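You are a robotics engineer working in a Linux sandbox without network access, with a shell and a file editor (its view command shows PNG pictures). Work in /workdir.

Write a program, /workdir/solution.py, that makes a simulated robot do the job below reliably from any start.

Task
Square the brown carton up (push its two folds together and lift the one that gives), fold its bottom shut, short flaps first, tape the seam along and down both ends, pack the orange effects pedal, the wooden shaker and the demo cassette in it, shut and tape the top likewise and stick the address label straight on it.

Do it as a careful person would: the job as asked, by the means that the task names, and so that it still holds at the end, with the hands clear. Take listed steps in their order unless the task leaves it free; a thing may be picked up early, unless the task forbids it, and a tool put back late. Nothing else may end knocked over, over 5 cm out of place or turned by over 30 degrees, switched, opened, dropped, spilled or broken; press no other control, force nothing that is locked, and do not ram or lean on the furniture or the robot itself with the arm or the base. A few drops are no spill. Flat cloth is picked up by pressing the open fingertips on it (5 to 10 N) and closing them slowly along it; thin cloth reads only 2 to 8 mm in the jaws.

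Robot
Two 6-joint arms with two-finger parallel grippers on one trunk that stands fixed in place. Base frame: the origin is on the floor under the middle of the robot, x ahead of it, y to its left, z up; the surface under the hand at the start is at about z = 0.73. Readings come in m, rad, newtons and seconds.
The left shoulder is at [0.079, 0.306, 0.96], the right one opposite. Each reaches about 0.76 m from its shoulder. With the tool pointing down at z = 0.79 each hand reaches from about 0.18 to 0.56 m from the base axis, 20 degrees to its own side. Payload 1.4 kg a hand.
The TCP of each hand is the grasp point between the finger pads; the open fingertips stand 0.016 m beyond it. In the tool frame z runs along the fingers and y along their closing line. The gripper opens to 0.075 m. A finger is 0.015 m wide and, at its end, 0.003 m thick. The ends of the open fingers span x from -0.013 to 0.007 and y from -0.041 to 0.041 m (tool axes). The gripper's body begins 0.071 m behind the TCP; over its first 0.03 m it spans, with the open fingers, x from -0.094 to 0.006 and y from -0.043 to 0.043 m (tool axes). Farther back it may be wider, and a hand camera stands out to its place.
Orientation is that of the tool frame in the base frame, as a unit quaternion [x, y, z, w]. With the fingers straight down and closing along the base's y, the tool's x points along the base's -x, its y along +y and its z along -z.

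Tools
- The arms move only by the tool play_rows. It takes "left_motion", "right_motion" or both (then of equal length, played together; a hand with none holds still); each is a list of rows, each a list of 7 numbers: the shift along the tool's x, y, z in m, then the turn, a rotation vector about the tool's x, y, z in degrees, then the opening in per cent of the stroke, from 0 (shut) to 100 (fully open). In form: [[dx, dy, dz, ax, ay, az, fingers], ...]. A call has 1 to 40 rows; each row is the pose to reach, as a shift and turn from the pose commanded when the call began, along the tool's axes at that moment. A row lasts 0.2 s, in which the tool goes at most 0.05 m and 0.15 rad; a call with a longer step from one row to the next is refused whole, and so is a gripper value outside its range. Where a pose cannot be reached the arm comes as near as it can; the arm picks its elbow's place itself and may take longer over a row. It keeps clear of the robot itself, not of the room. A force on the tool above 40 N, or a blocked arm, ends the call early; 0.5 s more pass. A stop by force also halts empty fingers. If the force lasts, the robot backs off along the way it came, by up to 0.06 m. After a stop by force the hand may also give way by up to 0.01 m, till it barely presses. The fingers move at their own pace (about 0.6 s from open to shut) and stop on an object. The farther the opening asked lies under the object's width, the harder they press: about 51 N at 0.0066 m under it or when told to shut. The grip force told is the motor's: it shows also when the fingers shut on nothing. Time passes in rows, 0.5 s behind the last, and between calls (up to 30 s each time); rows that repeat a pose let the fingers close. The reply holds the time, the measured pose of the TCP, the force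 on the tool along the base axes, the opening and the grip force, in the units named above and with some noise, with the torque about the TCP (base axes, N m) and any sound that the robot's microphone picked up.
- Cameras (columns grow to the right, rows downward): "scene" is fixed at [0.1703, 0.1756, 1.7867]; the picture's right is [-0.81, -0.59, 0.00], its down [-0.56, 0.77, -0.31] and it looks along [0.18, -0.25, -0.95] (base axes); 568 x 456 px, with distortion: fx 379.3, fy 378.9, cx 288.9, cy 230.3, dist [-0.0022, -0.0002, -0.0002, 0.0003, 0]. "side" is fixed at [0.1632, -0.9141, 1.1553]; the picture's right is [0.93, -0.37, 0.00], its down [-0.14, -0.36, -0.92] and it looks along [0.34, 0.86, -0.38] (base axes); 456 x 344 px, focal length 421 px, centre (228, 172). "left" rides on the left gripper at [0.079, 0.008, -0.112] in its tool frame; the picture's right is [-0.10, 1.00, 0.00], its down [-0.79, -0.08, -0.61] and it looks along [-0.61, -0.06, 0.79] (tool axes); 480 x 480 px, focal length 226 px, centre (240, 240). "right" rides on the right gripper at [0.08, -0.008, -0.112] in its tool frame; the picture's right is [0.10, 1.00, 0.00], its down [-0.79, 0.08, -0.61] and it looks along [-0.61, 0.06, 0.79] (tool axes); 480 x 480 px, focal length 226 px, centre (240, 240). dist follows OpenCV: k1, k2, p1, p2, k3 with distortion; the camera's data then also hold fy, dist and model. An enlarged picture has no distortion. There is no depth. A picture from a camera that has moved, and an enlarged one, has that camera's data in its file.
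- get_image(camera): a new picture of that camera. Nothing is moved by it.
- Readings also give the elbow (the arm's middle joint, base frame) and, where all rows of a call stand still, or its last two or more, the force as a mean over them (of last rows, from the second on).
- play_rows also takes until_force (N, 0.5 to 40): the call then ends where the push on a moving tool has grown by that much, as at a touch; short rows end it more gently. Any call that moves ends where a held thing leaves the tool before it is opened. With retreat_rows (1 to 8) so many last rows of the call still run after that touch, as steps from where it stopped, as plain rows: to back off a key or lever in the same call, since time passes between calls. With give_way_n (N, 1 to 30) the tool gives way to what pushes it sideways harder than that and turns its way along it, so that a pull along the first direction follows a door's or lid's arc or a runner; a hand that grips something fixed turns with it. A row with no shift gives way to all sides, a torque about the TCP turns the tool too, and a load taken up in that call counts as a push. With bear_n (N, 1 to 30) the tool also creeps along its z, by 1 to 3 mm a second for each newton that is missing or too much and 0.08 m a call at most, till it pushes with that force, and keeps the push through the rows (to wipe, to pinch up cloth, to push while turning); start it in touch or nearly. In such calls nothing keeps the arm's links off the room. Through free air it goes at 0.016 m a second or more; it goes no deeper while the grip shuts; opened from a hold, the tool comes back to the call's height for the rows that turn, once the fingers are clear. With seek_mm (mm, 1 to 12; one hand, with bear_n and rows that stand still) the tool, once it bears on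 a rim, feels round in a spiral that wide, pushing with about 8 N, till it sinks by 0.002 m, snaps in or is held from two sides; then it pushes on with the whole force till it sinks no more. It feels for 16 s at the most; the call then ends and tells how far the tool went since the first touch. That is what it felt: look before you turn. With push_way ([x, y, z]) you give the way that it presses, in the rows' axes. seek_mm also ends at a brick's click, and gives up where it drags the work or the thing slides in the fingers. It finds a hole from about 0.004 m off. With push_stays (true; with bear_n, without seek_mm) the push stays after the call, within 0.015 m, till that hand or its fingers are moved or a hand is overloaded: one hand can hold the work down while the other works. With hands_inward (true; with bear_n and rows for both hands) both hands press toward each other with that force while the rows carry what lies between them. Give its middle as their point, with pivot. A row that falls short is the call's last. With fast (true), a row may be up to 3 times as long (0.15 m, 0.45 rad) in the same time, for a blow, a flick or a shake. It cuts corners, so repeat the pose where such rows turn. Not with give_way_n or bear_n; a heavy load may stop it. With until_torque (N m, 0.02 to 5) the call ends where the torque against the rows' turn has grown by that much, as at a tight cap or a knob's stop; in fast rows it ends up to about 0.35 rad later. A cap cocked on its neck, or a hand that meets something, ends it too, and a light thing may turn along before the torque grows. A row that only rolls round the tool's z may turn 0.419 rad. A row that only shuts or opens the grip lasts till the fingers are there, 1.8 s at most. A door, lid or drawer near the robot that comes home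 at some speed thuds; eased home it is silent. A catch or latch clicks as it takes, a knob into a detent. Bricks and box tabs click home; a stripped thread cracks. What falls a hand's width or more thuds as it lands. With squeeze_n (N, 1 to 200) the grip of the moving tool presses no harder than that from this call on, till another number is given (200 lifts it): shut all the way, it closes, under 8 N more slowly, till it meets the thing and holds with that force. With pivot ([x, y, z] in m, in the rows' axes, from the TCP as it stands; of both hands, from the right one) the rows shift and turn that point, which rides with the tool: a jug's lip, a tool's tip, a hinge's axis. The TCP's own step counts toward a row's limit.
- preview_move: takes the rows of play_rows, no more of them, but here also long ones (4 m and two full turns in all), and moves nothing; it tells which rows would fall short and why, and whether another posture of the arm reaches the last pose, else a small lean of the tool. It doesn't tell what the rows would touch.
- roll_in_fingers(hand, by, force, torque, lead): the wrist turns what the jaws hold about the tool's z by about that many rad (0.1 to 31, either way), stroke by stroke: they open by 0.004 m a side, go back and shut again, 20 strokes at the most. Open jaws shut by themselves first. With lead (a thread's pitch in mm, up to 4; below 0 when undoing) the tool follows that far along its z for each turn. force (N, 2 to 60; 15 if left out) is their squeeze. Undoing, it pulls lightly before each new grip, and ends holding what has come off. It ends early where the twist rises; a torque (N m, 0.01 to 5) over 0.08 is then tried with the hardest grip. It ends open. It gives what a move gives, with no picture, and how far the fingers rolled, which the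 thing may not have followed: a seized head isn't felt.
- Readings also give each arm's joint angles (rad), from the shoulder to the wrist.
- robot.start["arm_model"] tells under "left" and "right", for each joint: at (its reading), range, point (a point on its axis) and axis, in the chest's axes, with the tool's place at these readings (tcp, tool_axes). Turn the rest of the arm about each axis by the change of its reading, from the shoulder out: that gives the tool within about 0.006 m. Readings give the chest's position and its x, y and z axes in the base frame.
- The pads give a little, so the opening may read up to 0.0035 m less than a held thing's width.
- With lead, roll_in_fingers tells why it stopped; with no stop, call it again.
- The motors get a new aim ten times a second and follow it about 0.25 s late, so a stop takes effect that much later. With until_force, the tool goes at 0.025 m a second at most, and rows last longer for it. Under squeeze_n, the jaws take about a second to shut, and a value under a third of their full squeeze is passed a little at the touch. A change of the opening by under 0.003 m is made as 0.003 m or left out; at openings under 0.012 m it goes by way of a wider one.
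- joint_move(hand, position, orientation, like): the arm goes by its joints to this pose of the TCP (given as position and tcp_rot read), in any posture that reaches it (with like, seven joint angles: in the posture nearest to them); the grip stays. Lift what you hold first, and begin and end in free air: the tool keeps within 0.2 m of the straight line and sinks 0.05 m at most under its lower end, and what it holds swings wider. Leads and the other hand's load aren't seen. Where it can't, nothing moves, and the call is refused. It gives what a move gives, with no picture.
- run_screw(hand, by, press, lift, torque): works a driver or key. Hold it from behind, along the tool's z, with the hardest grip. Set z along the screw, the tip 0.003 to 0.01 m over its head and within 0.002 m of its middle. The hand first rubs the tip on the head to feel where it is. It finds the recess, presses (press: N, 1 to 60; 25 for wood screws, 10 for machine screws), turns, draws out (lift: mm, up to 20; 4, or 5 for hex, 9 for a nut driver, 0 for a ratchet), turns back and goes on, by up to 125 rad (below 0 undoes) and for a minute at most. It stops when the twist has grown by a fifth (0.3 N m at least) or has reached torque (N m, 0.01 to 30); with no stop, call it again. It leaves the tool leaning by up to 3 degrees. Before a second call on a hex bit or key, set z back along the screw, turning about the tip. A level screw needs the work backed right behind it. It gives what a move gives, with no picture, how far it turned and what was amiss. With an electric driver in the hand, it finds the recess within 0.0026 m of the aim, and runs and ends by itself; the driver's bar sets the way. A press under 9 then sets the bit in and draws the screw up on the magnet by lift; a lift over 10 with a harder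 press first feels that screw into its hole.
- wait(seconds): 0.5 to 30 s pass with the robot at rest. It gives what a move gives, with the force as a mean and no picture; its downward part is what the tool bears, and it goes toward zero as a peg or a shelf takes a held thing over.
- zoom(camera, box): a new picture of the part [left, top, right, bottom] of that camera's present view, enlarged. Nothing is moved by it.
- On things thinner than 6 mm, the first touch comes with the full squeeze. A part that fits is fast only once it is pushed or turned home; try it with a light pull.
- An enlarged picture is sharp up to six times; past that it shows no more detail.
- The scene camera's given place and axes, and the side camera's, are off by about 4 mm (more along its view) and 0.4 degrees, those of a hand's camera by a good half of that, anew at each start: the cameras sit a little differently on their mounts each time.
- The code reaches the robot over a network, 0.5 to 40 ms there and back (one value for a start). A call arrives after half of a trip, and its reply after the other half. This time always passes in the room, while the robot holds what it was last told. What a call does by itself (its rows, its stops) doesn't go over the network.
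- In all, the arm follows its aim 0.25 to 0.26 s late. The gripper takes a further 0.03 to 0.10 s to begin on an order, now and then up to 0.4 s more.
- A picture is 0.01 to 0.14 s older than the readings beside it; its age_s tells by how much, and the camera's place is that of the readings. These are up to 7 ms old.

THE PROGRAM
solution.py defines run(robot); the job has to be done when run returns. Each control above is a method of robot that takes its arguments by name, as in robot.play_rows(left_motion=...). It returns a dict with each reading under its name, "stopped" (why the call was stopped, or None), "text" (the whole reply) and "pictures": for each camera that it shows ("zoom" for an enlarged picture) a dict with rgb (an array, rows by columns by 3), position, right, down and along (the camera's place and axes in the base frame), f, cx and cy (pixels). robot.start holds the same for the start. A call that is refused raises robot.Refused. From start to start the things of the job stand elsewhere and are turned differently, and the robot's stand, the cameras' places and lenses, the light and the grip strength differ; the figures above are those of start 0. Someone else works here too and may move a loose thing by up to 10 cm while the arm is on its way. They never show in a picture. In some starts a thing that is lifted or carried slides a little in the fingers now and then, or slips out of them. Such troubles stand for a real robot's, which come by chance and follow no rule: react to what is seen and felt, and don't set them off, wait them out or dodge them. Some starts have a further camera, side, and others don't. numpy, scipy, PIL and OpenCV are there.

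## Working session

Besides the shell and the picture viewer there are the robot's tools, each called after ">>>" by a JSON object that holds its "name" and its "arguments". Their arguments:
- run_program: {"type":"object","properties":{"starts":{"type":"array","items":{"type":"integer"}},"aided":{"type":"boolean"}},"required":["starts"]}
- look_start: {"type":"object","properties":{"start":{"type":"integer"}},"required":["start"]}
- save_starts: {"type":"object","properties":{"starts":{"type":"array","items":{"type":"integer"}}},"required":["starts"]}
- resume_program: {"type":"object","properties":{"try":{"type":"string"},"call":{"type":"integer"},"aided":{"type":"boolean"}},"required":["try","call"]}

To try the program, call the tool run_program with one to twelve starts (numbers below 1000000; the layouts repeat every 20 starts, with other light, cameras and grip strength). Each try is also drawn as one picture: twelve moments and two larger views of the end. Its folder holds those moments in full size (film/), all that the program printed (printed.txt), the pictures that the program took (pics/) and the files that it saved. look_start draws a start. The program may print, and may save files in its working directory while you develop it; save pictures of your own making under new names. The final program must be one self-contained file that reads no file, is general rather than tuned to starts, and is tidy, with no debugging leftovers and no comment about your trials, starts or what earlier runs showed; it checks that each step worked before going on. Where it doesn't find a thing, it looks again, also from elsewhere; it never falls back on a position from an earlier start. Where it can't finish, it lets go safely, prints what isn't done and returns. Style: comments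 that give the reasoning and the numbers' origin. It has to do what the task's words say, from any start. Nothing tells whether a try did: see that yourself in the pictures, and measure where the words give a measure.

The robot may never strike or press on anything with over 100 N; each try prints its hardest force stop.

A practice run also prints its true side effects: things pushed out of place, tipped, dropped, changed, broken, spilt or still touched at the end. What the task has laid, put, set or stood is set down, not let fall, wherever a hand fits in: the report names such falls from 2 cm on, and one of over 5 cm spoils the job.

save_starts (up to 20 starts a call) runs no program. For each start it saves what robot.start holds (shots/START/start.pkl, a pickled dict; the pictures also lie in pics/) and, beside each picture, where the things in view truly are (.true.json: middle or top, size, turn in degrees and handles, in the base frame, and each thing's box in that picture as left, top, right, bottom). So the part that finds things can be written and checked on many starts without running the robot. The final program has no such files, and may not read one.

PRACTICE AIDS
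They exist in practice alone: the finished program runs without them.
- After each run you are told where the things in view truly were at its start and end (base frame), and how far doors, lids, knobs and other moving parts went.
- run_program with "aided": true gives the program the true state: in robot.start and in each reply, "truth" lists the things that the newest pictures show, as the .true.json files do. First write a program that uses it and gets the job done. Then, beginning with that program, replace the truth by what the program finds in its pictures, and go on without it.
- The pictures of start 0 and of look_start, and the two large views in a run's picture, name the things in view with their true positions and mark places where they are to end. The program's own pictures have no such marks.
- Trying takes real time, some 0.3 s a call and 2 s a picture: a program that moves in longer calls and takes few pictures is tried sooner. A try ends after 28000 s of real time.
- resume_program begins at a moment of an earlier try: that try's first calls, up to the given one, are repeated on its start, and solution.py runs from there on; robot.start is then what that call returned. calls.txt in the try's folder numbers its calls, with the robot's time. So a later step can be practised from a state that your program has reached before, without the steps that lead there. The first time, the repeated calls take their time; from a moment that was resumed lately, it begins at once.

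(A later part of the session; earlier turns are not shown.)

```bash
cd /workdir; cat src/j_handle.py
```

```text
from h_survey import *

LOOSE = ("effects pedal", "shaker", "cassette", "tape gun")
GUN_WEIGHT, GUN_MIDDLE = 4.3, vec(0.025, 0, 0.029)  # N, as the arm feels it; where that acts in the gun's frame

# The things go across the carton, where the short flaps don't sweep: the low ones on the bottom flaps and the cassette
# upright between them. For each: its place along the carton, the floor's height there, the grasp's depth.
STOWAGE = {"effects pedal": (0.046, 0.0073, 0.016), "shaker": (-0.028, 0.0073, 0.019), "cassette": (0.011, 0.0033, 0.0243)}
# The deepest the fingertips get: the camera's bracket is then 6 mm over the near flap, the gripper 9 mm from the far one.
STOW_TIP, STOW_LEAN = vec(0, -0.04, 0.049), 5.0


def comfort(ease):
    """The worth of an ease: it falls steeply under a quarter (5 degrees to a joint's stop, or 8 mm of room)."""
    return np.minimum(4 * ease, 0.8 + 0.8 * ease)


def gun_grasp(camera=1, lean=15.0):
    """On the handle near the roll, deep enough for the pads to bear the gun's moment; camera 1 is toward the roller."""
    along = xyz(sin(lean), 0, -cos(lean))
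    return Pose(vec(-0.055, -0.017, 0.029) + 0.006 * along, aim(along, xyz(camera, 0, 0)))


def pinches(thing, along, bite, lean, side, across):
    """Grasps from above across a thing's width: the tool in its frame once held and when coming to it, and the liking.

    A lean along the thing leaves the pads flat on it. With a lean across it, which reaches farther, the one pad meets
    the upper edge and the other fingertip the face below; shutting then tips the thing.
    """
    width, height = 2 * thing.blocks[0].half[1], thing.hulls[0][:, 2].max()
    slant, way = np.abs(across), np.sign(across)
    lowest = height - 0.004 - 0.012 * sin(slant)  # under the top, for the lower fingertip when still open
    bite = np.minimum(bite, lowest * cos(slant) - width * sin(slant))
    held = tipped(xyz(along, 0, height - bite), aim(xyz(side * sin(lean), 0, -cos(lean)), xyz(side, 0, 0)))
    edge, gap = xyz(0, way * width / 2, height), (width + bite * sin(slant)) / cos(slant)
    coming = Pose(edge, turn(vec(1, 0, 0), across)) * Pose(xyz(0, -way * (gap - width) / 2, 0) - edge) * held
    keep = (bite > 0.008) & (gap < 0.05)
    return held[keep], coming[keep], -slant[keep] / 40


def grasps(thing):
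    """The ways to take a thing in order to lay it elsewhere, in the form that `pinches` gives."""
    if thing.name == "tape gun":
        camera, lean = grid((-1, 1), (30, 15, 0, -15, -30))
        tools = gun_grasp(camera, lean)
        return tools, tools, -np.abs(lean - 15) / 100
    held, coming, liking = pinches(thing, 0.0, 0.025, *grid((0, -15, 15, -30, 30, -45, 45), (-1, 1), np.arange(-40, 41, 10)))
    # The jaws may also come askew: shutting turns a light thing into line.
    k, askew = grid(np.arange(len(liking)), (0, -30, 30))
    return held[k], Pose(R=turn(UP, askew)) * coming[k], liking[k] - np.abs(askew) / 40


def uses(thing):
    """The grasps in which the right hand can work with the gun or pack a thing."""
    if thing.name == "tape gun":
        # Only with its camera toward the roller can the wrist follow the gun round the carton.
        tools = Pose.stack([gun_grasp()])
        return tools, tools, vec(0)
    _, floor, bite = STOWAGE[thing.name]
    length, height = 2 * thing.blocks[0].half[0], thing.hulls[0][:, 2].max()
    # The hand can't reach the carton's floor. So a low thing is held by one end, at a slant that lets the other touch it.
    lean = STOW_LEAN - np.arcsin(np.clip((STOW_TIP[2] + bite - height - floor) / (length - 0.019), 0, 1)) / DEG
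    side, across = grid((-1, 1), np.arange(-30, 31, 10) if thing.name == "cassette" else [0])
    return pinches(thing, side * (length / 2 - 0.019), bite, lean, side, across)


class Handler(Surveyor):
    """Touching, taking and putting down."""

    def __init__(self, robot):
        super().__init__(robot)
        self.held = {}  # hand: (thing, the tool in the thing's frame)
        self.zone, self.site = [], []  # the room that the work on the carton will need, and the carton standing there
        self.checked = None  # a thing that has just been seen to lie where it did
        self.least_ease = 0.0  # that a plan must have; the models of arms and things are a few millimetres too large

    def travel(self, hand, goal, obstacles, speed=0.24):
        """Rows count from the robot's last command. Where a stop has left that unsure, the hand's place tells it."""
        command = self.bearing_load(hand, self.pose(hand)) if hand in self.held else self.pose(hand)
        far, angle = command.gap(self.cmd[hand])
        if far > 0.012 or angle > 0.09:
            log("resync", hand, round(far, 3), round(angle, 2))  #D
            self.cmd[hand] = command
        super().travel(hand, goal, obstacles, speed)

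    def reach(self, hand, goal, opening):
        """Take an empty hand to a pose. Its jaws open only there, where the room for that is known."""
        if opening < self.grip[hand]:
            self.move({hand: [opening]}, squeeze_n=200)
        self.travel(hand, goal, self.obstacles())
        if opening > self.grip[hand]:
            self.move({hand: [opening]}, squeeze_n=200)

    def arm_at(self, hand, poses, opening=None):
        """The balls that an arm fills at one or more poses."""
        return arm_balls(self.arm[hand], self.arm[hand].solve(poses)[0], self.carried(hand, opening)).reshape(-1, 4)

    def make_way(self, hand, poses):
        """Park the other hand if it is near the room that this one needs at these poses."""
        other, room = HANDS[hand == "left"], Cloud("work", self.arm_at(hand, poses, 0.075))
        if clearance(self.arm_at(other, self.pose(other)), [room]) < 0.06:
            self.park(other, self.obstacles() + [room])

    def pressing(self, hand, pose, force, most=LAG):
        """The command for fingertips that are at `pose` and exert `force`, or as much of it as keeps the lag allowed."""
        arm, tip = self.arm[hand], pose(0, 0, TIP)
        lag = np.linalg.norm(arm.pushing(pose, (force, tip)).p - pose.p, axis=-1, keepdims=True)
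        return arm.pushing(pose, (force * most / np.maximum(lag, most), tip))

    def tip(self, hand):
        return self.pose(hand)(0, 0, TIP)

    def settle(self, hand, pose, command=None):
        """Go to a pose in free air, and take out the 2 to 4 mm that the joints' friction leaves."""
        self.glide({hand: command or pose}, speed=0.08, hold=1)
        for _ in range(2):
            miss = pose.p - self.pose(hand).p
            if np.linalg.norm(miss) < 0.0015:
                break
            self.glide({hand: self.cmd[hand].moved(np.clip(miss, -0.008, 0.008))}, hold=1)

    def land(self, hand, pose):
        """Set the fingertips down on what should lie at `pose`; returns how much higher it does."""
        for depth in (0.012, 0.02, 0.028):  # the arm gives about 2 mm to a newton
            self.move({hand: pose.moved(-depth * UP)}, speed=0.06)
            if self.force(hand)[2] > 3:
                break
        return (self.tip(hand) - pose(0, 0, TIP))[2]

    def fixed(self):
        return self.obstacles(self.carton, *(self.things[name] for name in LOOSE))[1:]

    def rate(self, stations, far):
        """The ease of each of several plans; a station is (hand, its pose in each plan, opening, what it works on)."""
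        return np.min([np.minimum(self.ease(hand, poses, far, [BENCH_TOP] + near, opening), 1.0)
                       for hand, poses, opening, near in stations], 0)

    def styles_for(self, stations, count, liking):
        """For each of `count` plans, the style that suits one hand best; stations(plans, styles) gives its poses."""
        plan, style = grid(np.arange(count), np.arange(len(liking)))
        own = stations(plan, style)
        ease = self.rate(own, self.fixed())
        roomy = self.rate(own, self.obstacles(self.carton)[1:]) > np.minimum(0.3, ease - 0.01)
        return (comfort(ease) + liking[style] + 0.8 * roomy).reshape(count, -1).argmax(1)

    def judge(self, stations, swept=None, which=slice(None)):
        """The worth of each of several plans: its ease, less 0.8 for each loose thing that would have to give way.

        `swept` holds sets of balls that the carton or the gun goes through: one for each plan, or `which` tells the plans' sets.
        """
        def scores(far, berth=0.0):
            ease = self.rate(stations, far)
            return ease if swept is None else np.minimum(ease, (clearance(swept, far)[which] - berth) / 0.03)

        alone = scores(self.fixed() + self.trunk)
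        each = np.array([alone] + [scores(thing.solid(), thing.berth) for thing in self.on_bench() if thing.name in LOOSE])
        blocking = each < np.minimum(0.3, alone)
        ease = np.where(blocking, 1, each).min(0)
        return comfort(ease) - 0.8 * blocking.sum(0), ease

    def room_for(self, stations, k, swept=None, which=slice(None)):
        """All that plan k goes through, as obstacles."""
        room = [Cloud("arms", np.vstack([self.arm_at(hand, poses[k], opening) for hand, poses, opening, _ in stations]))]
        return room if swept is None else room + [Cloud("swept", swept[np.arange(len(swept))[which][k]])]

    @staticmethod
    def gap_to(keep_off, thing, balls):
        """The gap between a thing, given as balls, and the room that some work needs."""
        return np.min([clearance(balls, [room]) - thing.berth * (room.name == "swept") for room in keep_off], 0)

    def arrange(self, stations, liking, *swept):
        """Choose one of the plans for some work on the carton, and put aside the loose things that are in its way."""
        worth, ease = self.judge(stations, *swept)
        k = int((worth + liking).argmax())
        log("arrange", k, round(ease[k], 2), round(worth[k], 2), [round(float(self.rate([(h, p[k], w, n)], self.fixed())), 2) for h, p, w, n in stations])  #D
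        if ease[k] < self.least_ease:
            raise Cramped("there is no room for the hands")
        keep_off = self.room_for(stations, k, *swept) + self.zone
        for thing in (self.things[name] for name in reversed(LOOSE)):  # the gun first: it needs the most room
            if thing.frame is not None and self.gap_to(keep_off, thing, np.vstack([block.balls(0.004) for block in thing.solid()])) < 0.005:
                self.put_aside(thing, keep_off)
        return k

    def can_take(self, hand, thing, poses, obstacles=None):
        """The ease of coming to a thing at these poses, or of leaving it."""
        stations = [(hand, pose, self.opening_for(thing), []) for pose in (poses, poses * Pose(-0.06 * UP))]
        return self.rate(stations, (obstacles or self.obstacles(thing))[1:])

    def ways_to_take(self, hand, thing, choices=None, *but):
        """(score, tool in the thing's frame, tool in the base frame) of the grasps that this hand has room for."""
        tools, coming, liking = choices or grasps(thing)
        poses = thing.frame * coming
        ease = self.can_take(hand, thing, poses, self.obstacles(thing, *but))
        scores = np.minimum(3 * ease, 0.8 + ease) + liking
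        return [(scores[k], tools[k], poses[k]) for k in np.argsort(-scores) if ease[k] > 0.08]

    @staticmethod
    def opening_for(thing):
        return 0.054 if thing.name == "tape gun" else 0.068

    def confirm(self, hand, thing):
        """See with a hand's camera whether a thing still lies where it did; if not, it is looked for anew.

        That camera may be off by a centimetre, or see too little: once the scene camera has overruled it, it isn't asked.
        """
        if self.checked is thing:
            self.checked = None
            return True
        before, others = thing.frame, [hull for other in self.on_bench(thing) for hull in other.shape()]
        place, match = thing.fit([self.look(hand)], place_of(before), others, (0.008, 0.008, 5))
        far, angle = before.gap(flat_pose(*place))
        log("confirm", thing.name, round(match, 2), np.round((place - place_of(before)) * (1000, 1000, 1), 1))  #D
        if match > 0.5 and far < 0.012 and angle < 6 * DEG:
            return True
        if thing is self.carton:
            self.track()
        else:
            self.find(thing)
        self.checked = thing if before.gap(thing.frame)[0] < 0.004 else None
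        return False

    def take(self, hand, thing, tool, pose):
        """Grasp a thing at `pose` and lift it a little. False if it has been moved or wasn't caught."""
        above = pose * Pose(-0.06 * UP)
        self.make_way(hand, Pose.stack([pose, above]))
        self.reach(hand, above, self.opening_for(thing))
        self.settle(hand, above)
        if not self.confirm(hand, thing):
            return False
        self.move({hand: self.cmd[hand] * Pose(0.06 * UP)}, speed=0.08, hold=1)
        self.move({hand: [0.0]}, hold=4, squeeze_n=200)
        self.held[hand] = (thing, tool)
        self.load[hand] = placed(np.vstack([block.balls(min(block.half.min(), 0.016)) for block in thing.blocks]), tool.inv())
        self.last_seen, thing.frame = thing.frame, None
        self.move({hand: self.bearing_load(hand, pose.moved(0.03 * UP))}, speed=0.06, hold=1)
        self.check_hold(hand)
        log(now(self), "taken", thing.name, hand, self.width(hand), np.round(thing.blocks and self.last_seen.inv().R @ pose.R[:, 2], 2))  #D
        return True

    def bearing_load(self, hand, pose, *loads):
        """The command for a hand that holds something; only the gun is heavy enough to bend the arm."""
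        thing, tool = self.held[hand]
        weight = GUN_WEIGHT if thing.name == "tape gun" else 0.5
        return self.arm[hand].pushing(pose, (weight * UP, (pose * tool.inv())(GUN_MIDDLE)), *loads)

    def check_hold(self, hand):
        if self.width(hand) < 0.01:
            raise Slipped(f"the {self.held[hand][0].name} is not in the hand")

    def let_go(self, hand, frame):
        thing, _ = self.held.pop(hand)
        thing.frame, self.load[hand] = frame, np.zeros((0, 4))

    def put(self, hand, frame):
        """Set what a hand holds down on the bench."""
        thing, tool = self.held[hand]
        pose = frame * tool
        self.make_way(hand, pose)
        self.travel(hand, self.bearing_load(hand, pose.moved(0.035 * UP)), self.obstacles(), speed=0.15)
        self.check_hold(hand)
        self.settle(hand, pose.moved(0.012 * UP), self.bearing_load(hand, pose.moved(0.012 * UP)))
        self.move({hand: pose.moved(-0.004 * UP)}, speed=0.04, hold=1)
        self.move({hand: [self.opening_for(thing)]}, hold=3)
        self.let_go(hand, frame)
        self.glide({hand: pose * Pose(-0.06 * UP)}, speed=0.1)

    def free_places(self, thing, keep_off):
        """Frames, on a 2 cm grid, where a thing lies well on the bench and has room around it."""
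        frames = flat_pose(*grid(np.arange(0.2, 0.7, 0.02), np.arange(-0.66, 0.32, 0.02), np.arange(-90, 91, 15)))
        middle = frames(thing.blocks[-1 if len(thing.blocks) == 1 else 1].frame.p)
        frames = frames[(self.ground.depth(middle) > 0.06) & (self.ground.depth(frames(np.vstack(thing.hulls))).min(-1) > 0)]
        return frames[self.has_room(thing, frames, keep_off)]

    def has_room(self, thing, frames, keep_off=()):
        shell = np.vstack([balls for block in thing.blocks for balls in (block.balls(0.025), sized(block.corners(), 0.0))])
        balls = placed(shell, frames)
        free = clearance(balls, self.obstacles(thing)[1:] + self.trunk) > 0.008
        if keep_off:
            free[free] = self.gap_to(keep_off, thing, balls[free]) > 0.014
        return free

    def shift(self, thing, frames, liking, hands=HANDS):
        """Move a thing to one of these frames, as one hand can do best; again if it slips or is moved."""
        for _ in range(4):
            plans = []
            for hand in hands:
                for score, tool, pose in self.ways_to_take(hand, thing)[:8]:
                    reach = np.flatnonzero(self.arm[hand].solve(frames * tool)[1] > 0.1)
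                    reach = reach[np.argsort(-liking[reach])[:150]]
                    if len(reach):
                        total = np.minimum(3 * self.can_take(hand, thing, frames[reach] * tool), 1.2) + liking[reach]
                        plans.append((score + total.max(), hand, tool, pose, frames[reach[total.argmax()]]))
            if not plans:
                raise Failed(f"the {thing.name} can't be moved")
            score, hand, tool, pose, frame = max(plans, key=lambda plan: plan[0])
            log("shift", thing.name, hand, round(score, 2), place_of(thing.frame), place_of(frame))  #D
            try:
                if not self.take(hand, thing, tool, pose):
                    continue
                self.put(hand, frame)
            except Slipped:
                self.lost(hand)
                continue
            self.park(hand, self.obstacles(), np.vstack(thing.shape()))
            return self.find(thing)
        raise Failed(f"the {thing.name} could not be moved")

    def fetch(self, thing, choices):
        """Take a thing in the right hand by one of these grasps; where it lies ill for that, it is first laid elsewhere."""
        for _ in range(5):
            ways = self.ways_to_take("right", thing, choices)
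            if not ways:
                frames = self.free_places(thing, self.zone if thing.name == "tape gun" else [])
                ease = self.handiness(thing, frames, choices)
                self.shift(thing, frames[ease > 0.3], (ease + self.nearness(thing, frames))[ease > 0.3])
                continue
            try:
                if self.take("right", thing, *ways[0][1:]):
                    return
            except Slipped:
                self.lost("right")
        raise Failed(f"the {thing.name} could not be taken")

    def handiness(self, thing, frames, choices):
        """For each frame: the ease with which the right hand could take a thing there by an upright one of these grasps."""
        tools, _, liking = choices
        best = np.full(len(frames.p), -1.0)
        for k in np.flatnonzero(liking == 0):
            reach = np.flatnonzero(self.arm["right"].solve(frames * tools[k])[1] > 0.1)
            if len(reach):
                best[reach] = np.maximum(best[reach], self.can_take("right", thing, frames[reach] * tools[k], self.obstacles(thing) + self.site))
        return best

    def lost(self, hand):
        """After a slip: free the hand and find the thing again."""
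        thing, tool = self.held[hand]
        below = place_of(self.pose(hand) * tool.inv())
        self.let_go(hand, flat_pose(*below))
        self.glide({hand: [0.075, self.pose(hand).moved(0.04 * UP)]}, speed=0.1)
        self.find(thing)

    def put_aside(self, thing, keep_off):
        """Lay a thing out of the way: nearby, and best where it can be taken for its use."""
        frames = self.free_places(thing, keep_off)
        self.shift(thing, frames, self.nearness(thing, frames) + np.clip(3 * self.handiness(thing, frames, uses(thing)), 0, 1.5))

    @staticmethod
    def nearness(thing, frames):
        return -3 * np.linalg.norm(frames.p - thing.frame.p, axis=1)
```

```bash
cd /workdir; cat src/q_job.py; cat src/h_survey.py
```

```text
from p_label import *


class Worker(Labeller):
    """The whole job."""

    def steps(self):
        """Each step goes on from whatever it finds, so it can be tried again."""
        return [("find the things", self.survey),
                ("square the carton up", lambda: (self.reserve((FIRST_TOP, SECOND_TOP)), self.square())),
                ("stand it up", lambda: self.stand((FIRST_TOP, SECOND_TOP))),
                ("fold its bottom shut", self.shut),
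                ("tape the bottom", self.seal),
                ("turn it over", self.turn_over),
                *[(f"pack the {name}", lambda name=name: self.pack(self.things[name])) for name in STOWAGE],
                ("fold its top shut", self.shut),
                ("tape the top", self.seal),
                ("stick the label on", self.label),
                ("put the tape gun back", self.tidy)]

    def shut(self):
        if self.carton.sealed and not self.carton.folded:
            self.bring_to_work((SECOND_TOP,))
        self.close()
        self.bring_to_work((self.carton.top(),))

    def tidy(self):
        """Lay the tape gun where it was found, or as near to that as the carton lets it."""
        gun = self.things["tape gun"]
        self.find(gun)
        far, angle = gun.frame.gap(gun.home)
        if far > 0.025 or angle > 15 * DEG:
            shifts = flat_pose(*grid((-0.02, 0, 0.02), (-0.02, 0, 0.02), (-15, 0, 15)))
            frames = gun.home * Pose(shifts.p - BENCH * UP, shifts.R)
            frames = frames[self.has_room(gun, frames)]
            self.shift(gun, frames, -10 * np.linalg.norm(frames.p - gun.home.p, axis=1) - np.abs(bearing((gun.home.inv() * frames).R[..., 0])) / 50)
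        for hand in HANDS:
            self.park(hand, self.obstacles(), np.vstack(self.carton.shape()))

    def withdraw(self):
        """Set down what the hands hold, and take them clear."""
        for hand in HANDS:
            if hand not in self.held:
                now = self.pose(hand)
                self.move({hand: [now] + [self.width(hand) + 0.01] * 3 + [now * Pose(-0.04 * UP)]}, speed=0.06, squeeze_n=200)
                self.load[hand] = np.zeros((0, 4))
                self.park(hand, self.obstacles(), WORK_AREA)
        for hand, (thing, _) in list(self.held.items()):
            if self.width(hand) < 0.01:
                self.lost(hand)
            else:
                self.put(hand, self.last_seen)

    def attempt(self, step):
        """Try a step up to four times; returns what went wrong the last time, or None."""
        carton, failure, self.least_ease = self.carton, None, 0.0
        for _ in range(4):
            try:
                if failure:
                    self.withdraw()
                    if carton.frame is not None:
                        self.track("flat", "lying", "standing")
                if isinstance(failure, Cramped):
                    self.least_ease -= 0.1
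                    if carton.stance == "standing" and carton.flaps.min() < 90:
                        self.drag(*self.work_places((carton.top(),)))
                step()
                return None
            except Exception as trouble:  # whatever it is, the hands must not be left in the work
                log("TROUBLE", traceback.format_exc()[-700:])  #D
                failure = trouble
        return failure


def run(robot):
    worker = Worker(robot)
    steps = worker.steps()
    for k, (_, step) in enumerate(steps):
        failure = worker.attempt(step)
        if failure:
            worker.attempt(worker.withdraw)
            print(f"Stopped, because {failure}. Not done: " + "; ".join(name for name, _ in steps[k:]) + ".")
            return
    print("The carton is packed, taped and labelled.")
from g_things import *

BENCH_TOP = span((0.0, 1.2), (-1.0, 1.0), (BENCH - 0.3, BENCH), "bench")
# Before the things are known, the arms keep above all that may lie on the bench.
UNKNOWN = span((0.0, 1.2), (-1.0, 1.0), (BENCH - 0.3, BENCH + 0.09), "low things")
# The part of the bench on which the job's things may lie.
WORK_AREA = np.array([(x, y, BENCH) for x in np.linspace(0.25, 0.65, 6) for y in np.linspace(-0.55, 0.25, 11)])


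def around(point, radius):
    return point + radius * heading(np.arange(0, 360, 45))


class Surveyor(Looker):
    """A robot that finds the job's things and keeps track of them."""

    def __init__(self, robot):
        super().__init__(robot)
        self.things = the_things()
        self.carton = self.things["carton"]
        self.ground = Ground(super().develop("scene", self.lens["scene"]), [])

    def develop(self, camera, data):
        """The floor may have the colour of card; it is darker than a carton that stands out over the bench's edge."""
        picture = super().develop(camera, data)
        if camera == "scene":
            beyond = silhouette(picture.view, [np.c_[self.ground.rim, [BENCH] * 4]]) == 0
            picture.trust[beyond & (picture.light < -0.15) & (picture.evidence("card", "wood") > 0)] = 0
        return picture

    def on_bench(self, *but):
        return [thing for thing in self.things.values() if thing.frame is not None and thing not in but]

    def obstacles(self, *but):
        """All that the arms must keep off, but for the things named."""
        return [BENCH_TOP] + self.ground.blocks + [block for thing in self.on_bench(*but) for block in thing.solid()]

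    def face(self, hand, point, normal):
        """Show a point to the hand's camera, as nearly from along `normal` as there is room for."""
        poses, ease = self.showing(hand, point, self.obstacles())
        way = np.linalg.norm(self.arm[hand].solve(poses)[0] - self.joints(hand), axis=1)
        score = np.minimum(4 * ease, 2) + 2 * unit((poses * CAMERA[hand]).p - point) @ normal - 0.1 * way
        self.move({hand: [0.0]})
        self.travel(hand, poses[int(score.argmax())], self.obstacles())
        self.wait()

    def possible(self, point):
        """Whether one of the job's things can be at this point: on the bench, within reach, not in a sign."""
        signs = [block for block in self.ground.blocks if block.name == "sign"]
        reach = min(np.linalg.norm(point - arm.base) for arm in self.arm.values())
        return self.ground.depth(point) > -0.02 and reach < 0.78 and point[1] < 0.35 and clearance(sized(point, 0)[None], signs) > 0

    def search(self, thing, obstacles):
        """Find a thing with the scene camera: where it was, where its colour shows, and then all over the bench."""
        others = [hull for other in self.on_bench(thing) for hull in other.shape()]
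        radius = 0.07 + np.ptp(np.vstack(thing.hulls), axis=0).max() / 2

        def spots():
            if thing.frame is not None:
                self.clear_view(np.vstack(thing.shape()), obstacles)
                yield thing.middle()
            self.clear_view(WORK_AREA, obstacles)
            yield from thing.hints(self.look(), self.possible, others)[:10]
            yield from (vec(x, y, BENCH) for x in (0.22, 0.37, 0.52, 0.67) for y in np.arange(-0.55, 0.3, 0.16))

        for spot in spots():
            found = thing.candidates(self.look("scene", around(spot, radius)), self.possible, others)
            if found:
                close = self.look("scene", np.vstack(thing.shape(flat_pose(*found[0][0]))))
                place, match = thing.fit([close], found[0][0], others, (0.005, 0.005, 4))
                if match > 0.65:
                    thing.frame = flat_pose(*place)
                    # With a whole part of it outside the picture, a thing might be turned any way.
                    view = self.expected("scene")
                    pixels = view.pixel(np.array([hull.mean(0) for hull in thing.shape()]))
                    return thing is self.carton or ((pixels > 0) & (pixels < view.size)).all()
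        return False

    def search_by_hand(self, thing, obstacles):
        """Look for a thing with the hands' cameras, which see behind what hides it from the scene camera."""
        others = [hull for other in self.on_bench(thing) for hull in other.shape()]
        spots = [] if thing.frame is None else [thing.middle()]
        for spot in spots + [vec(0.4, y, BENCH) for y in (-0.15, 0.1, -0.4)]:
            hand = HANDS[int(spot[1] < -0.05)]
            for pose in self.viewpoints(hand, spot, obstacles + [UNKNOWN], 3):
                self.travel(hand, pose, obstacles + [UNKNOWN])
                self.wait()
                picture = self.look(hand)
                found = thing.candidates(picture, self.possible, others)
                if found and found[0][1] > 0.6:
                    thing.frame = flat_pose(*thing.fit([picture], found[0][0], others, (0.005, 0.005, 4))[0])
                    return True
            self.park(hand, obstacles + [UNKNOWN])
        return False

    def find(self, thing, obstacles=None):
        obstacles = self.obstacles() if obstacles is None else obstacles
        if not (self.search(thing, obstacles) or self.search_by_hand(thing, obstacles)):
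            raise Failed(f"the {thing.name} is not to be seen")
        # Carton and label look the same when turned half round; the one lies with x to the right, the other with x ahead.
        if thing is self.carton and thing.frame.R[1, 0] > 0 or thing.name == "label" and thing.frame.R[0, 0] < 0:
            thing.frame = thing.frame.turned(UP, 180, thing.middle())

    def track(self, *stances):
        """Look where the carton has got to. If it isn't as expected, it may also be in one of these other stances."""
        carton = self.carton
        others = [hull for other in self.on_bench(carton) for hull in other.shape()]

        def close_look():
            self.clear_view(np.vstack([np.vstack(carton.shape())[::3], carton.middle()]), self.obstacles())
            points = np.vstack([around(corner, 0.04) for corner in carton.solid()[0].corners()])
            return carton.track(self.look("scene", points), others)

        if close_look() > 0.93:
            return
        self.clear_view(WORK_AREA, self.obstacles())
        wide = self.look("scene", around(carton.middle(), 0.38))
        guesses = [(carton.track(wide, others), carton), *carton.guesses(wide, (carton.stance,) + stances, self.possible, others)]
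        carton.__dict__.update(max(guesses, key=lambda guess: guess[0])[1].__dict__)
        if close_look() < 0.82:
            raise Failed("the carton does not lie or stand as it should")

    def survey(self):
        """Calibrate arms and cameras on the flat carton, then find everything."""
        flat = self.carton
        for h in HANDS:
            self.park(h, [UNKNOWN] + self.ground.blocks, WORK_AREA)
        self.move({h: [0.0] for h in HANDS})
        self.ground = Ground(self.look(), [])
        rough = [UNKNOWN] + self.ground.blocks
        for _ in range(3):
            self.find(flat, rough)
            before, shots = flat.frame, []
            for h in HANDS:
                for pose in self.viewpoints(h, flat.middle(), rough, 6):
                    self.travel(h, pose, rough)
                    self.wait()
                    shots.append((h, self.joints(h), *border_map(self.look(h))))
                self.park(h, rough, WORK_AREA)
            self.find(flat, rough)
            if before.gap(flat.frame)[0] > 0.004:
                continue  # someone has moved it in between
            shots.append(("scene", None, *border_map(self.look("scene", np.vstack(flat.shape())))))
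            told = {h: self.read[h].chain(self.arm[h].solve(self.cmd[h])[0])[0] for h in HANDS}
            place, share = self.calibrate(place_of(flat.frame), shots)
            self.cmd = {h: self.correction(h, self.read[h].solve(told[h])[0]) * told[h] for h in HANDS}
            if share > 0.5:
                break
        else:
            raise Failed("the cameras could not be calibrated")
        flat.frame = flat_pose(*place)
        for thing in list(self.things.values())[1:]:
            self.find(thing, rough)
            thing.home = thing.frame
        self.clear_view(WORK_AREA, rough)
        self.ground = Ground(self.look(), [np.vstack([block.corners() for block in thing.solid()]) for thing in self.on_bench()])
```

```bash
cd /workdir; cat src/g_things.py
```

```text
from f_look import *


def disc(x, y, radius, z0, z1):
    rim = vec(x, y, 0) + radius * heading(np.arange(0, 360, 15))
    return np.vstack([rim + z0 * UP, rim + z1 * UP])


def upright(length, width, height):
    return span((-length / 2, length / 2), (-width / 2, width / 2), (0, height))


def place_of(frame):
    return np.r_[frame.p[:2], bearing(frame.R[:, 0])]


class Thing:
    """A rigid thing, known by its colours and its shape. Its frame has z up and lies on the bench.

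    The first colour is its own mark; the others are further ones, or what its edges blur into.
    `hulls` are the convex parts that have these colours, `blocks` all that it fills.
    """

    berth = 0.0  # the further room that it needs from the moving carton

    def __init__(self, name, colours, hulls, blocks):
        self.name, self.colours, self.hulls, self.blocks = name, colours, hulls, blocks
        self.frame = self.home = None  # where it is (None in a hand or in the carton), and where it was first seen

    def shape(self, frame=None):
        return [(frame or self.frame)(hull) for hull in self.hulls]

    def solid(self, frame=None):
        return [block.within(frame or self.frame, self.name) for block in self.blocks]

    def middle(self):
        return np.vstack(self.shape()).mean(0)

    def evidence(self, picture, ignore):
        """Evidence of the thing's colours, with its print and knobs filled in and the `ignore` hulls left out."""
        evidence = picture.evidence(*self.colours)
        if ignore:
            evidence = evidence * (silhouette(picture.view, ignore) == 0)
        inside = ndimage.binary_fill_holes(evidence > 0) & (picture.evidence("bench") <= 0)
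        return np.where(inside, np.abs(evidence), evidence)

    def fit(self, pictures, guess, ignore=(), steps=(0.012, 0.012, 10), rounds=3):
        """The best place near `guess` (x, y, degrees), and how well it matches in the best picture."""
        maps = [self.evidence(picture, ignore) for picture in pictures]

        def score(place):
            shape = self.shape(flat_pose(*place))
            return sum(covered(picture.view, evidence, shape) for picture, evidence in zip(pictures, maps))

        place = best_fit(score, guess, steps, rounds)
        shape = self.shape(flat_pose(*place))
        return place, max(agreement(picture.view, evidence, shape) for picture, evidence in zip(pictures, maps))

    def candidates(self, picture, allowed, ignore=()):
        """(place, match) wherever the picture may show the thing, the best first; allowed(point) limits the search."""
        view, evidence, found = picture.view, self.evidence(picture, ignore), []
        middle, mark = np.vstack(self.hulls).mean(0), picture.evidence(self.colours[0]) > 0

        def merit(fit):
            shape = self.shape(flat_pose(*fit[0]))
            on_another = any(cv2.pointPolygonTest(cv2.convexHull(np.float32(hull[:, :2])), part.mean(0)[:2].tolist(), False) > 0
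                             for hull in ignore for part in shape)
            return fit[1] + 2 * covered(view, evidence, shape) / (silhouette(view, shape).sum() + 1) - 0.5 * on_another

        for pixels in blobs(ndimage.binary_opening(evidence > 0), 12)[:25]:
            point = view.hit(pixels.mean(0), BENCH + middle[2])
            if not allowed(point) or mark[pixels[:, 1], pixels[:, 0]].mean() < 0.08:
                continue
            # A patch may be the whole thing or its first part alone.
            for centre in np.unique([middle, self.hulls[0].mean(0)], axis=0):
                places = [np.r_[(point - turn(UP, angle) @ centre)[:2], angle] for angle in range(0, 360, 20)]
                shapes = [self.shape(flat_pose(*place)) for place in places]
                if 0.2 < len(pixels) / (silhouette(view, shapes[0]).sum() + 1) < 4:
                    scores = np.array([covered(view, evidence, shape) for shape in shapes])
                    peaks = np.flatnonzero(scores == ndimage.maximum_filter1d(scores, 5, mode="wrap"))
                    found += [self.fit([picture], places[k], ignore, rounds=2) for k in peaks[np.argsort(-scores[peaks])[:2]]]
        return sorted((fit for fit in found if fit[1] > 0.5), key=merit, reverse=True)

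    def hints(self, picture, allowed, ignore=()):
        """Points where a coarse picture has specks of the thing's own colour, the largest first."""
        mark = (picture.evidence(self.colours[0]) > 0) & (self.evidence(picture, ignore) != 0)
        points = [picture.view.hit(pixels.mean(0), BENCH + 0.03) for pixels in blobs(ndimage.binary_dilation(mark, iterations=2), 30)]
        return [point for point in points if allowed(point)]


class Flap:
    """A flap of the standing carton: the middle of its hinge, its wall's outward normal, the hinge's direction."""

    def __init__(self, hinge, out):
        self.hinge, self.out, self.along = hinge, out, np.cross(UP, out)

    def direction(self, angle):
        """From the hinge to the free edge, with the flap folded inward by this angle."""
        return np.multiply.outer(cos(angle), UP) - np.multiply.outer(sin(angle), self.out)

    def normal(self, angle):
        return self.direction(angle - 90)

    def point(self, angle, radius, off=0.0):
        return self.hinge + radius * self.direction(angle) + off * self.normal(angle)


class Carton(Thing):
    """The carton: flat, lying on a long wall with its open end toward the robot, or standing with that end up.

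    Its frame has x along the long walls, to the right. It lies under the lower wall's middle, or the standing
    carton's. The sides are 0 and 1 (short; left and right) and 2 and 3 (long; lower or near, and upper or far).
    """

    def __init__(self):
        super().__init__("carton", ("card",), FLAT, [])
        # The angle between the walls; those of the flaps at the end being worked on, and how many of them have been
        # folded; whether the other end is shut.
        self.reshape(stance="flat", shear=88.0, flaps=np.zeros(4), folded=0, sealed=False)

    def depth(self):
        """From the middle of the walls to the end that isn't being worked on."""
        return RIM + (CARD / 2 if self.sealed else FLAP)

    def panels(self, shear=None, flaps=None):
        """In the carton's frame: the four walls, the four flaps, and those of the other end."""
        shear, flaps = self.shear if shear is None else shear, self.flaps if flaps is None else flaps
        across, tube = heading(shear), Pose(self.depth() * UP)
        if self.stance != "standing":
            tube = Pose((SHORT * across[0], 0, SHORT * across[1] + CARD / 2), turn(vec(1, 0, 0), 90))
        sides = [(s * vec(LONG, 0, 0), s * across, SHORT, LOW_RIM, 0.071) for s in (-1, 1)]
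        sides += [(s * SHORT * across, -s * vec(1, 0, 0), LONG, RIM, 0.103) for s in (-1, 1)]
        walls, ends = [], ([], [])
        for (middle, along, half, rim, flap_half), angle in zip(sides, flaps):
            out = np.cross(along, UP)
            walls.append(Block("wall", tube * Pose(middle, np.column_stack([out, along, UP])), (CARD, 2 * half, 2 * rim)))
            for end, way, bend in zip(ends, (UP, -UP), (angle, 90.0 * self.sealed)):
                line = way * cos(bend) - out * sin(bend)
                frame = Pose(middle + rim * way + FLAP / 2 * line, np.column_stack([np.cross(along, line), along, line]))
                end.append(Block("flap", tube * frame, (CARD, 2 * flap_half, FLAP)))
        return walls + ends[0] + ends[1]

    def reshape(self, **state):
        self.__dict__.update(state)
        self.hulls = FLAT if self.stance == "flat" else [panel.corners() for panel in self.panels()]
        points = np.vstack(self.hulls)
        self.blocks = [span(*np.column_stack([points.min(0), points.max(0)]))]

    def parts(self, which=range(8), **state):
        """Some of the panels, in the base frame."""
        panels = self.panels(**state)
        return [panels[k].within(self.frame) for k in which]

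    def top(self):
        """The standing carton's height with its flaps shut."""
        return self.depth() + RIM + CARD / 2

    def body(self):
        return upright(2 * LONG + CARD, 2 * SHORT + CARD, self.top()).within(self.frame, "carton")

    def flap(self, side, frame=None):
        wall = self.panels()[side].within(frame or self.frame)
        return Flap(wall.frame(0, 0, wall.half[2]), wall.frame.R[:, 0])

    def track(self, picture, ignore):
        """Fit place and shear to a picture, near where they were; returns how well that matches."""
        if self.stance == "flat":
            place, match = self.fit([picture], place_of(self.frame), ignore)
        else:
            evidence = self.evidence(picture, ignore)

            def shape(x, flaps=None):
                return [flat_pose(*x[:3])(panel.corners()) for panel in self.panels(x[3], flaps)]

            x = best_fit(lambda x: covered(picture.view, evidence, shape(x)), np.r_[place_of(self.frame), self.shear],
                         (0.02, 0.02, 8, 8 * (not self.sealed)), 4)
            place, match = x[:3], agreement(picture.view, evidence, shape(x))
            flaps = self.flaps
            if match < 0.93 and self.stance == "standing" and 0 < flaps.sum() < 360:
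                # A flap may not stand as its fold should have left it.
                bent = np.flatnonzero(flaps)

                def angles(values):
                    return np.bincount(bent, np.clip(values, 1, 90), 4)

                flaps = angles(best_fit(lambda values: covered(picture.view, evidence, shape(x, angles(values))), flaps[bent], 25 + 0 * bent))
                match = agreement(picture.view, evidence, shape(x, flaps))
            if match > 0.8:
                self.reshape(shear=x[3], flaps=flaps)
        if match > 0.8:
            self.frame = flat_pose(*place)
        return match

    def guesses(self, picture, stances, allowed, ignore):
        """(match, a carton) for each of these stances on each large patch of card in a picture."""
        view, evidence = picture.view, self.evidence(picture, ignore)
        patches = [pixels for pixels in blobs(ndimage.binary_opening(evidence > 0, iterations=2), 2000)
                   if allowed(view.hit(pixels.mean(0), BENCH + 0.08))]
        for pixels, stance in itertools.product(patches[:2], stances):
            other = copy.copy(self)
            other.reshape(stance=stance, shear=self.shear if self.sealed else 85.0)
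            corners = np.vstack(other.hulls)
            # An open tube shows only thin walls, which fit nothing but their very place; its outline leads there.
            outline = cv2.fillConvexPoly(np.full_like(evidence, -1), cv2.convexHull(pixels.astype(np.int32)), 1)

            def score(place):
                return covered(view, outline, [flat_pose(*place)(corners)])

            point = view.hit(cv2.convexHull(pixels.astype(np.int32))[:, 0].mean(0), BENCH + corners[:, 2].mean())
            places = [np.r_[(point - turn(UP, angle) @ corners.mean(0))[:2], angle] for angle in range(-165, 0, 15)]
            other.frame = flat_pose(*best_fit(score, max(places, key=score), (0.03, 0.03, 10), 2))
            yield other.track(picture, ignore), other


def the_things():
    """The things of the job, with their sizes as measured on pictures. The long side of each is its x."""
    pedal = Thing("effects pedal", ("orange", "tape", "yellow"), [upright(0.092, 0.039, 0.031).corners()], [upright(0.092, 0.04, 0.039)])
    bar = np.array([(x, 0.0185 * cos(a), 0.018 + 0.0185 * sin(a)) for x in (-0.05, 0.05) for a in range(0, 360, 15)])
    bar[:, 1:] = np.clip((bar[:, 1:] - (0, 0.018)) * 1.13, -0.018, 0.018) + (0, 0.018)  # a square with round corners
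    shaker = Thing("shaker", ("wood", "card"), [bar], [upright(0.1, 0.036, 0.036)])
    box = upright(0.109, 0.017, 0.07)
    cassette = Thing("cassette", ("blue", "yellow"), [box.corners()], [box])
    cassette.berth = 0.03  # it stands on edge and falls at a touch, and a sliding carton strays by that much
    # The tape gun lies on its side, its handle toward -x and its roller at the far end.
    handle = span((-0.153, -0.023), (-0.029, -0.005), (0.013, 0.045))
    gun = Thing("tape gun", ("red", "tape", "orange"), [disc(0.036, 0.009, 0.054, 0.005, 0.053), handle.corners()],
                [handle, span((-0.018, 0.09), (-0.045, 0.063), (0, 0.058)), span((0.09, 0.155), (-0.065, -0.005), (0, 0.058))])
    # The label lies on its feeder, 75 mm high, and stands out 23 mm over the front (toward -x).
    sheet = span((-0.057, 0.057), (-0.038, 0.038), (0.0745, 0.0755))
    label = Thing("label", ("white",), [sheet.corners()], [span((-0.034, 0.086), (-0.06, 0.06), (0, 0.075)), sheet])
    return {thing.name: thing for thing in (Carton(), pedal, cassette, gun, label, shaker)}


class Ground:
    """The bench seen from above on a 5 mm grid: its extent, and what else stands on it."""

    STEP = 0.005

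    def __init__(self, picture, known):
        xs, ys = np.meshgrid(np.arange(0, 1, self.STEP), np.arange(-0.9, 0.7, self.STEP), indexing="ij")
        self.points = np.stack([xs, ys, 0 * xs + BENCH], -1)
        pixels = picture.view.pixel(self.points).astype(np.float32)

        def from_above(mask):
            return cv2.remap(mask.astype(np.uint8), pixels[..., 0], pixels[..., 1], cv2.INTER_NEAREST) > 0

        green = ndimage.binary_opening(from_above(picture.evidence("bench") > 0), iterations=2)
        seen = ndimage.binary_erosion(from_above(~picture.hidden), iterations=4)
        # The bench is a rectangle. Its corners may be out of sight, so it is laid along the edge that shows best.
        hull = cv2.convexHull(np.vstack(blobs(green, 400)).astype(np.int32))[:, 0]
        border = ndimage.binary_dilation(green, iterations=2) & seen
        shown = [np.sum(border & (cv2.line(np.zeros(green.shape), a.tolist(), b.tolist(), 1) > 0)) for a, b in zip(hull, np.roll(hull, -1, 0))]
        corners = self.at(hull)
        axes = turn(UP, bearing((np.roll(corners, -1, 0) - corners)[np.argmax(shown)]))[:2, :2]
        (x0, y0), (x1, y1) = (corners @ axes).min(0), (corners @ axes).max(0)
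        self.rim = vec((x0, y0), (x1, y0), (x1, y1), (x0, y1)) @ axes.T
        mine = cv2.dilate(silhouette(picture.view, known), np.ones((7, 7), np.uint8)) if known else np.zeros_like(picture.hidden)
        unknown = ~green & seen & from_above(mine == 0) & (self.depth(self.points) > 0.01)
        white = ndimage.binary_closing(from_above(picture.evidence("white") > 0) & unknown, iterations=3)
        self.blocks = [self.sign(self.at(patch)) for patch in blobs(ndimage.binary_opening(white, iterations=2), 500)]
        unknown &= ~ndimage.binary_fill_holes(white) & (self.depth(self.points) > 0.05)  # the robot's head may overlap the edge
        for patch in blobs(ndimage.binary_opening(unknown), 20):
            (x, y), size, angle = cv2.minAreaRect(self.at(patch))
            if len(patch) < 6000 and not any(block.distance(vec(x, y, BENCH)) < 0.1 for block in self.blocks if block.name == "sign"):
                # The parts of other jobs are low: none of those within reach is over 6 cm.
                self.blocks.append(upright(size[0] + self.STEP, size[1] + self.STEP, 0.06).within(flat_pose(x, y, angle), "part"))

    def at(self, patch):
        return self.points[patch[:, 1], patch[:, 0], :2].astype(np.float32)

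    @staticmethod
    def sign(points):
        """An instruction sheet that stands on its longest edge facing the robot: 0.3 m high, leaning back 30 degrees."""
        rim = cv2.approxPolyDP(cv2.convexHull(points), 0.012, True)[:, 0].astype(float)
        sides = np.roll(rim, -1, 0) - rim
        k = int(np.argmax(-sides[:, 1]))
        frame = flat_pose(*(rim[k] + sides[k] / 2), bearing(sides[k]) + 90)
        width = np.linalg.norm(sides[k]) / 2 + 0.01
        return span((0, 0.15), (-width, width), (-0.05, 0.31)).within(frame * Pose(R=turn(vec(0, 1, 0), 30)), "sign")

    def depth(self, points):
        """How far points lie inside the bench's rim."""
        sides = unit(np.roll(self.rim, -1, 0) - self.rim)
        inward = np.stack([-sides[:, 1], sides[:, 0]], -1)
        return (points[..., :2] @ inward.T - dot(self.rim, inward)).min(-1)
```

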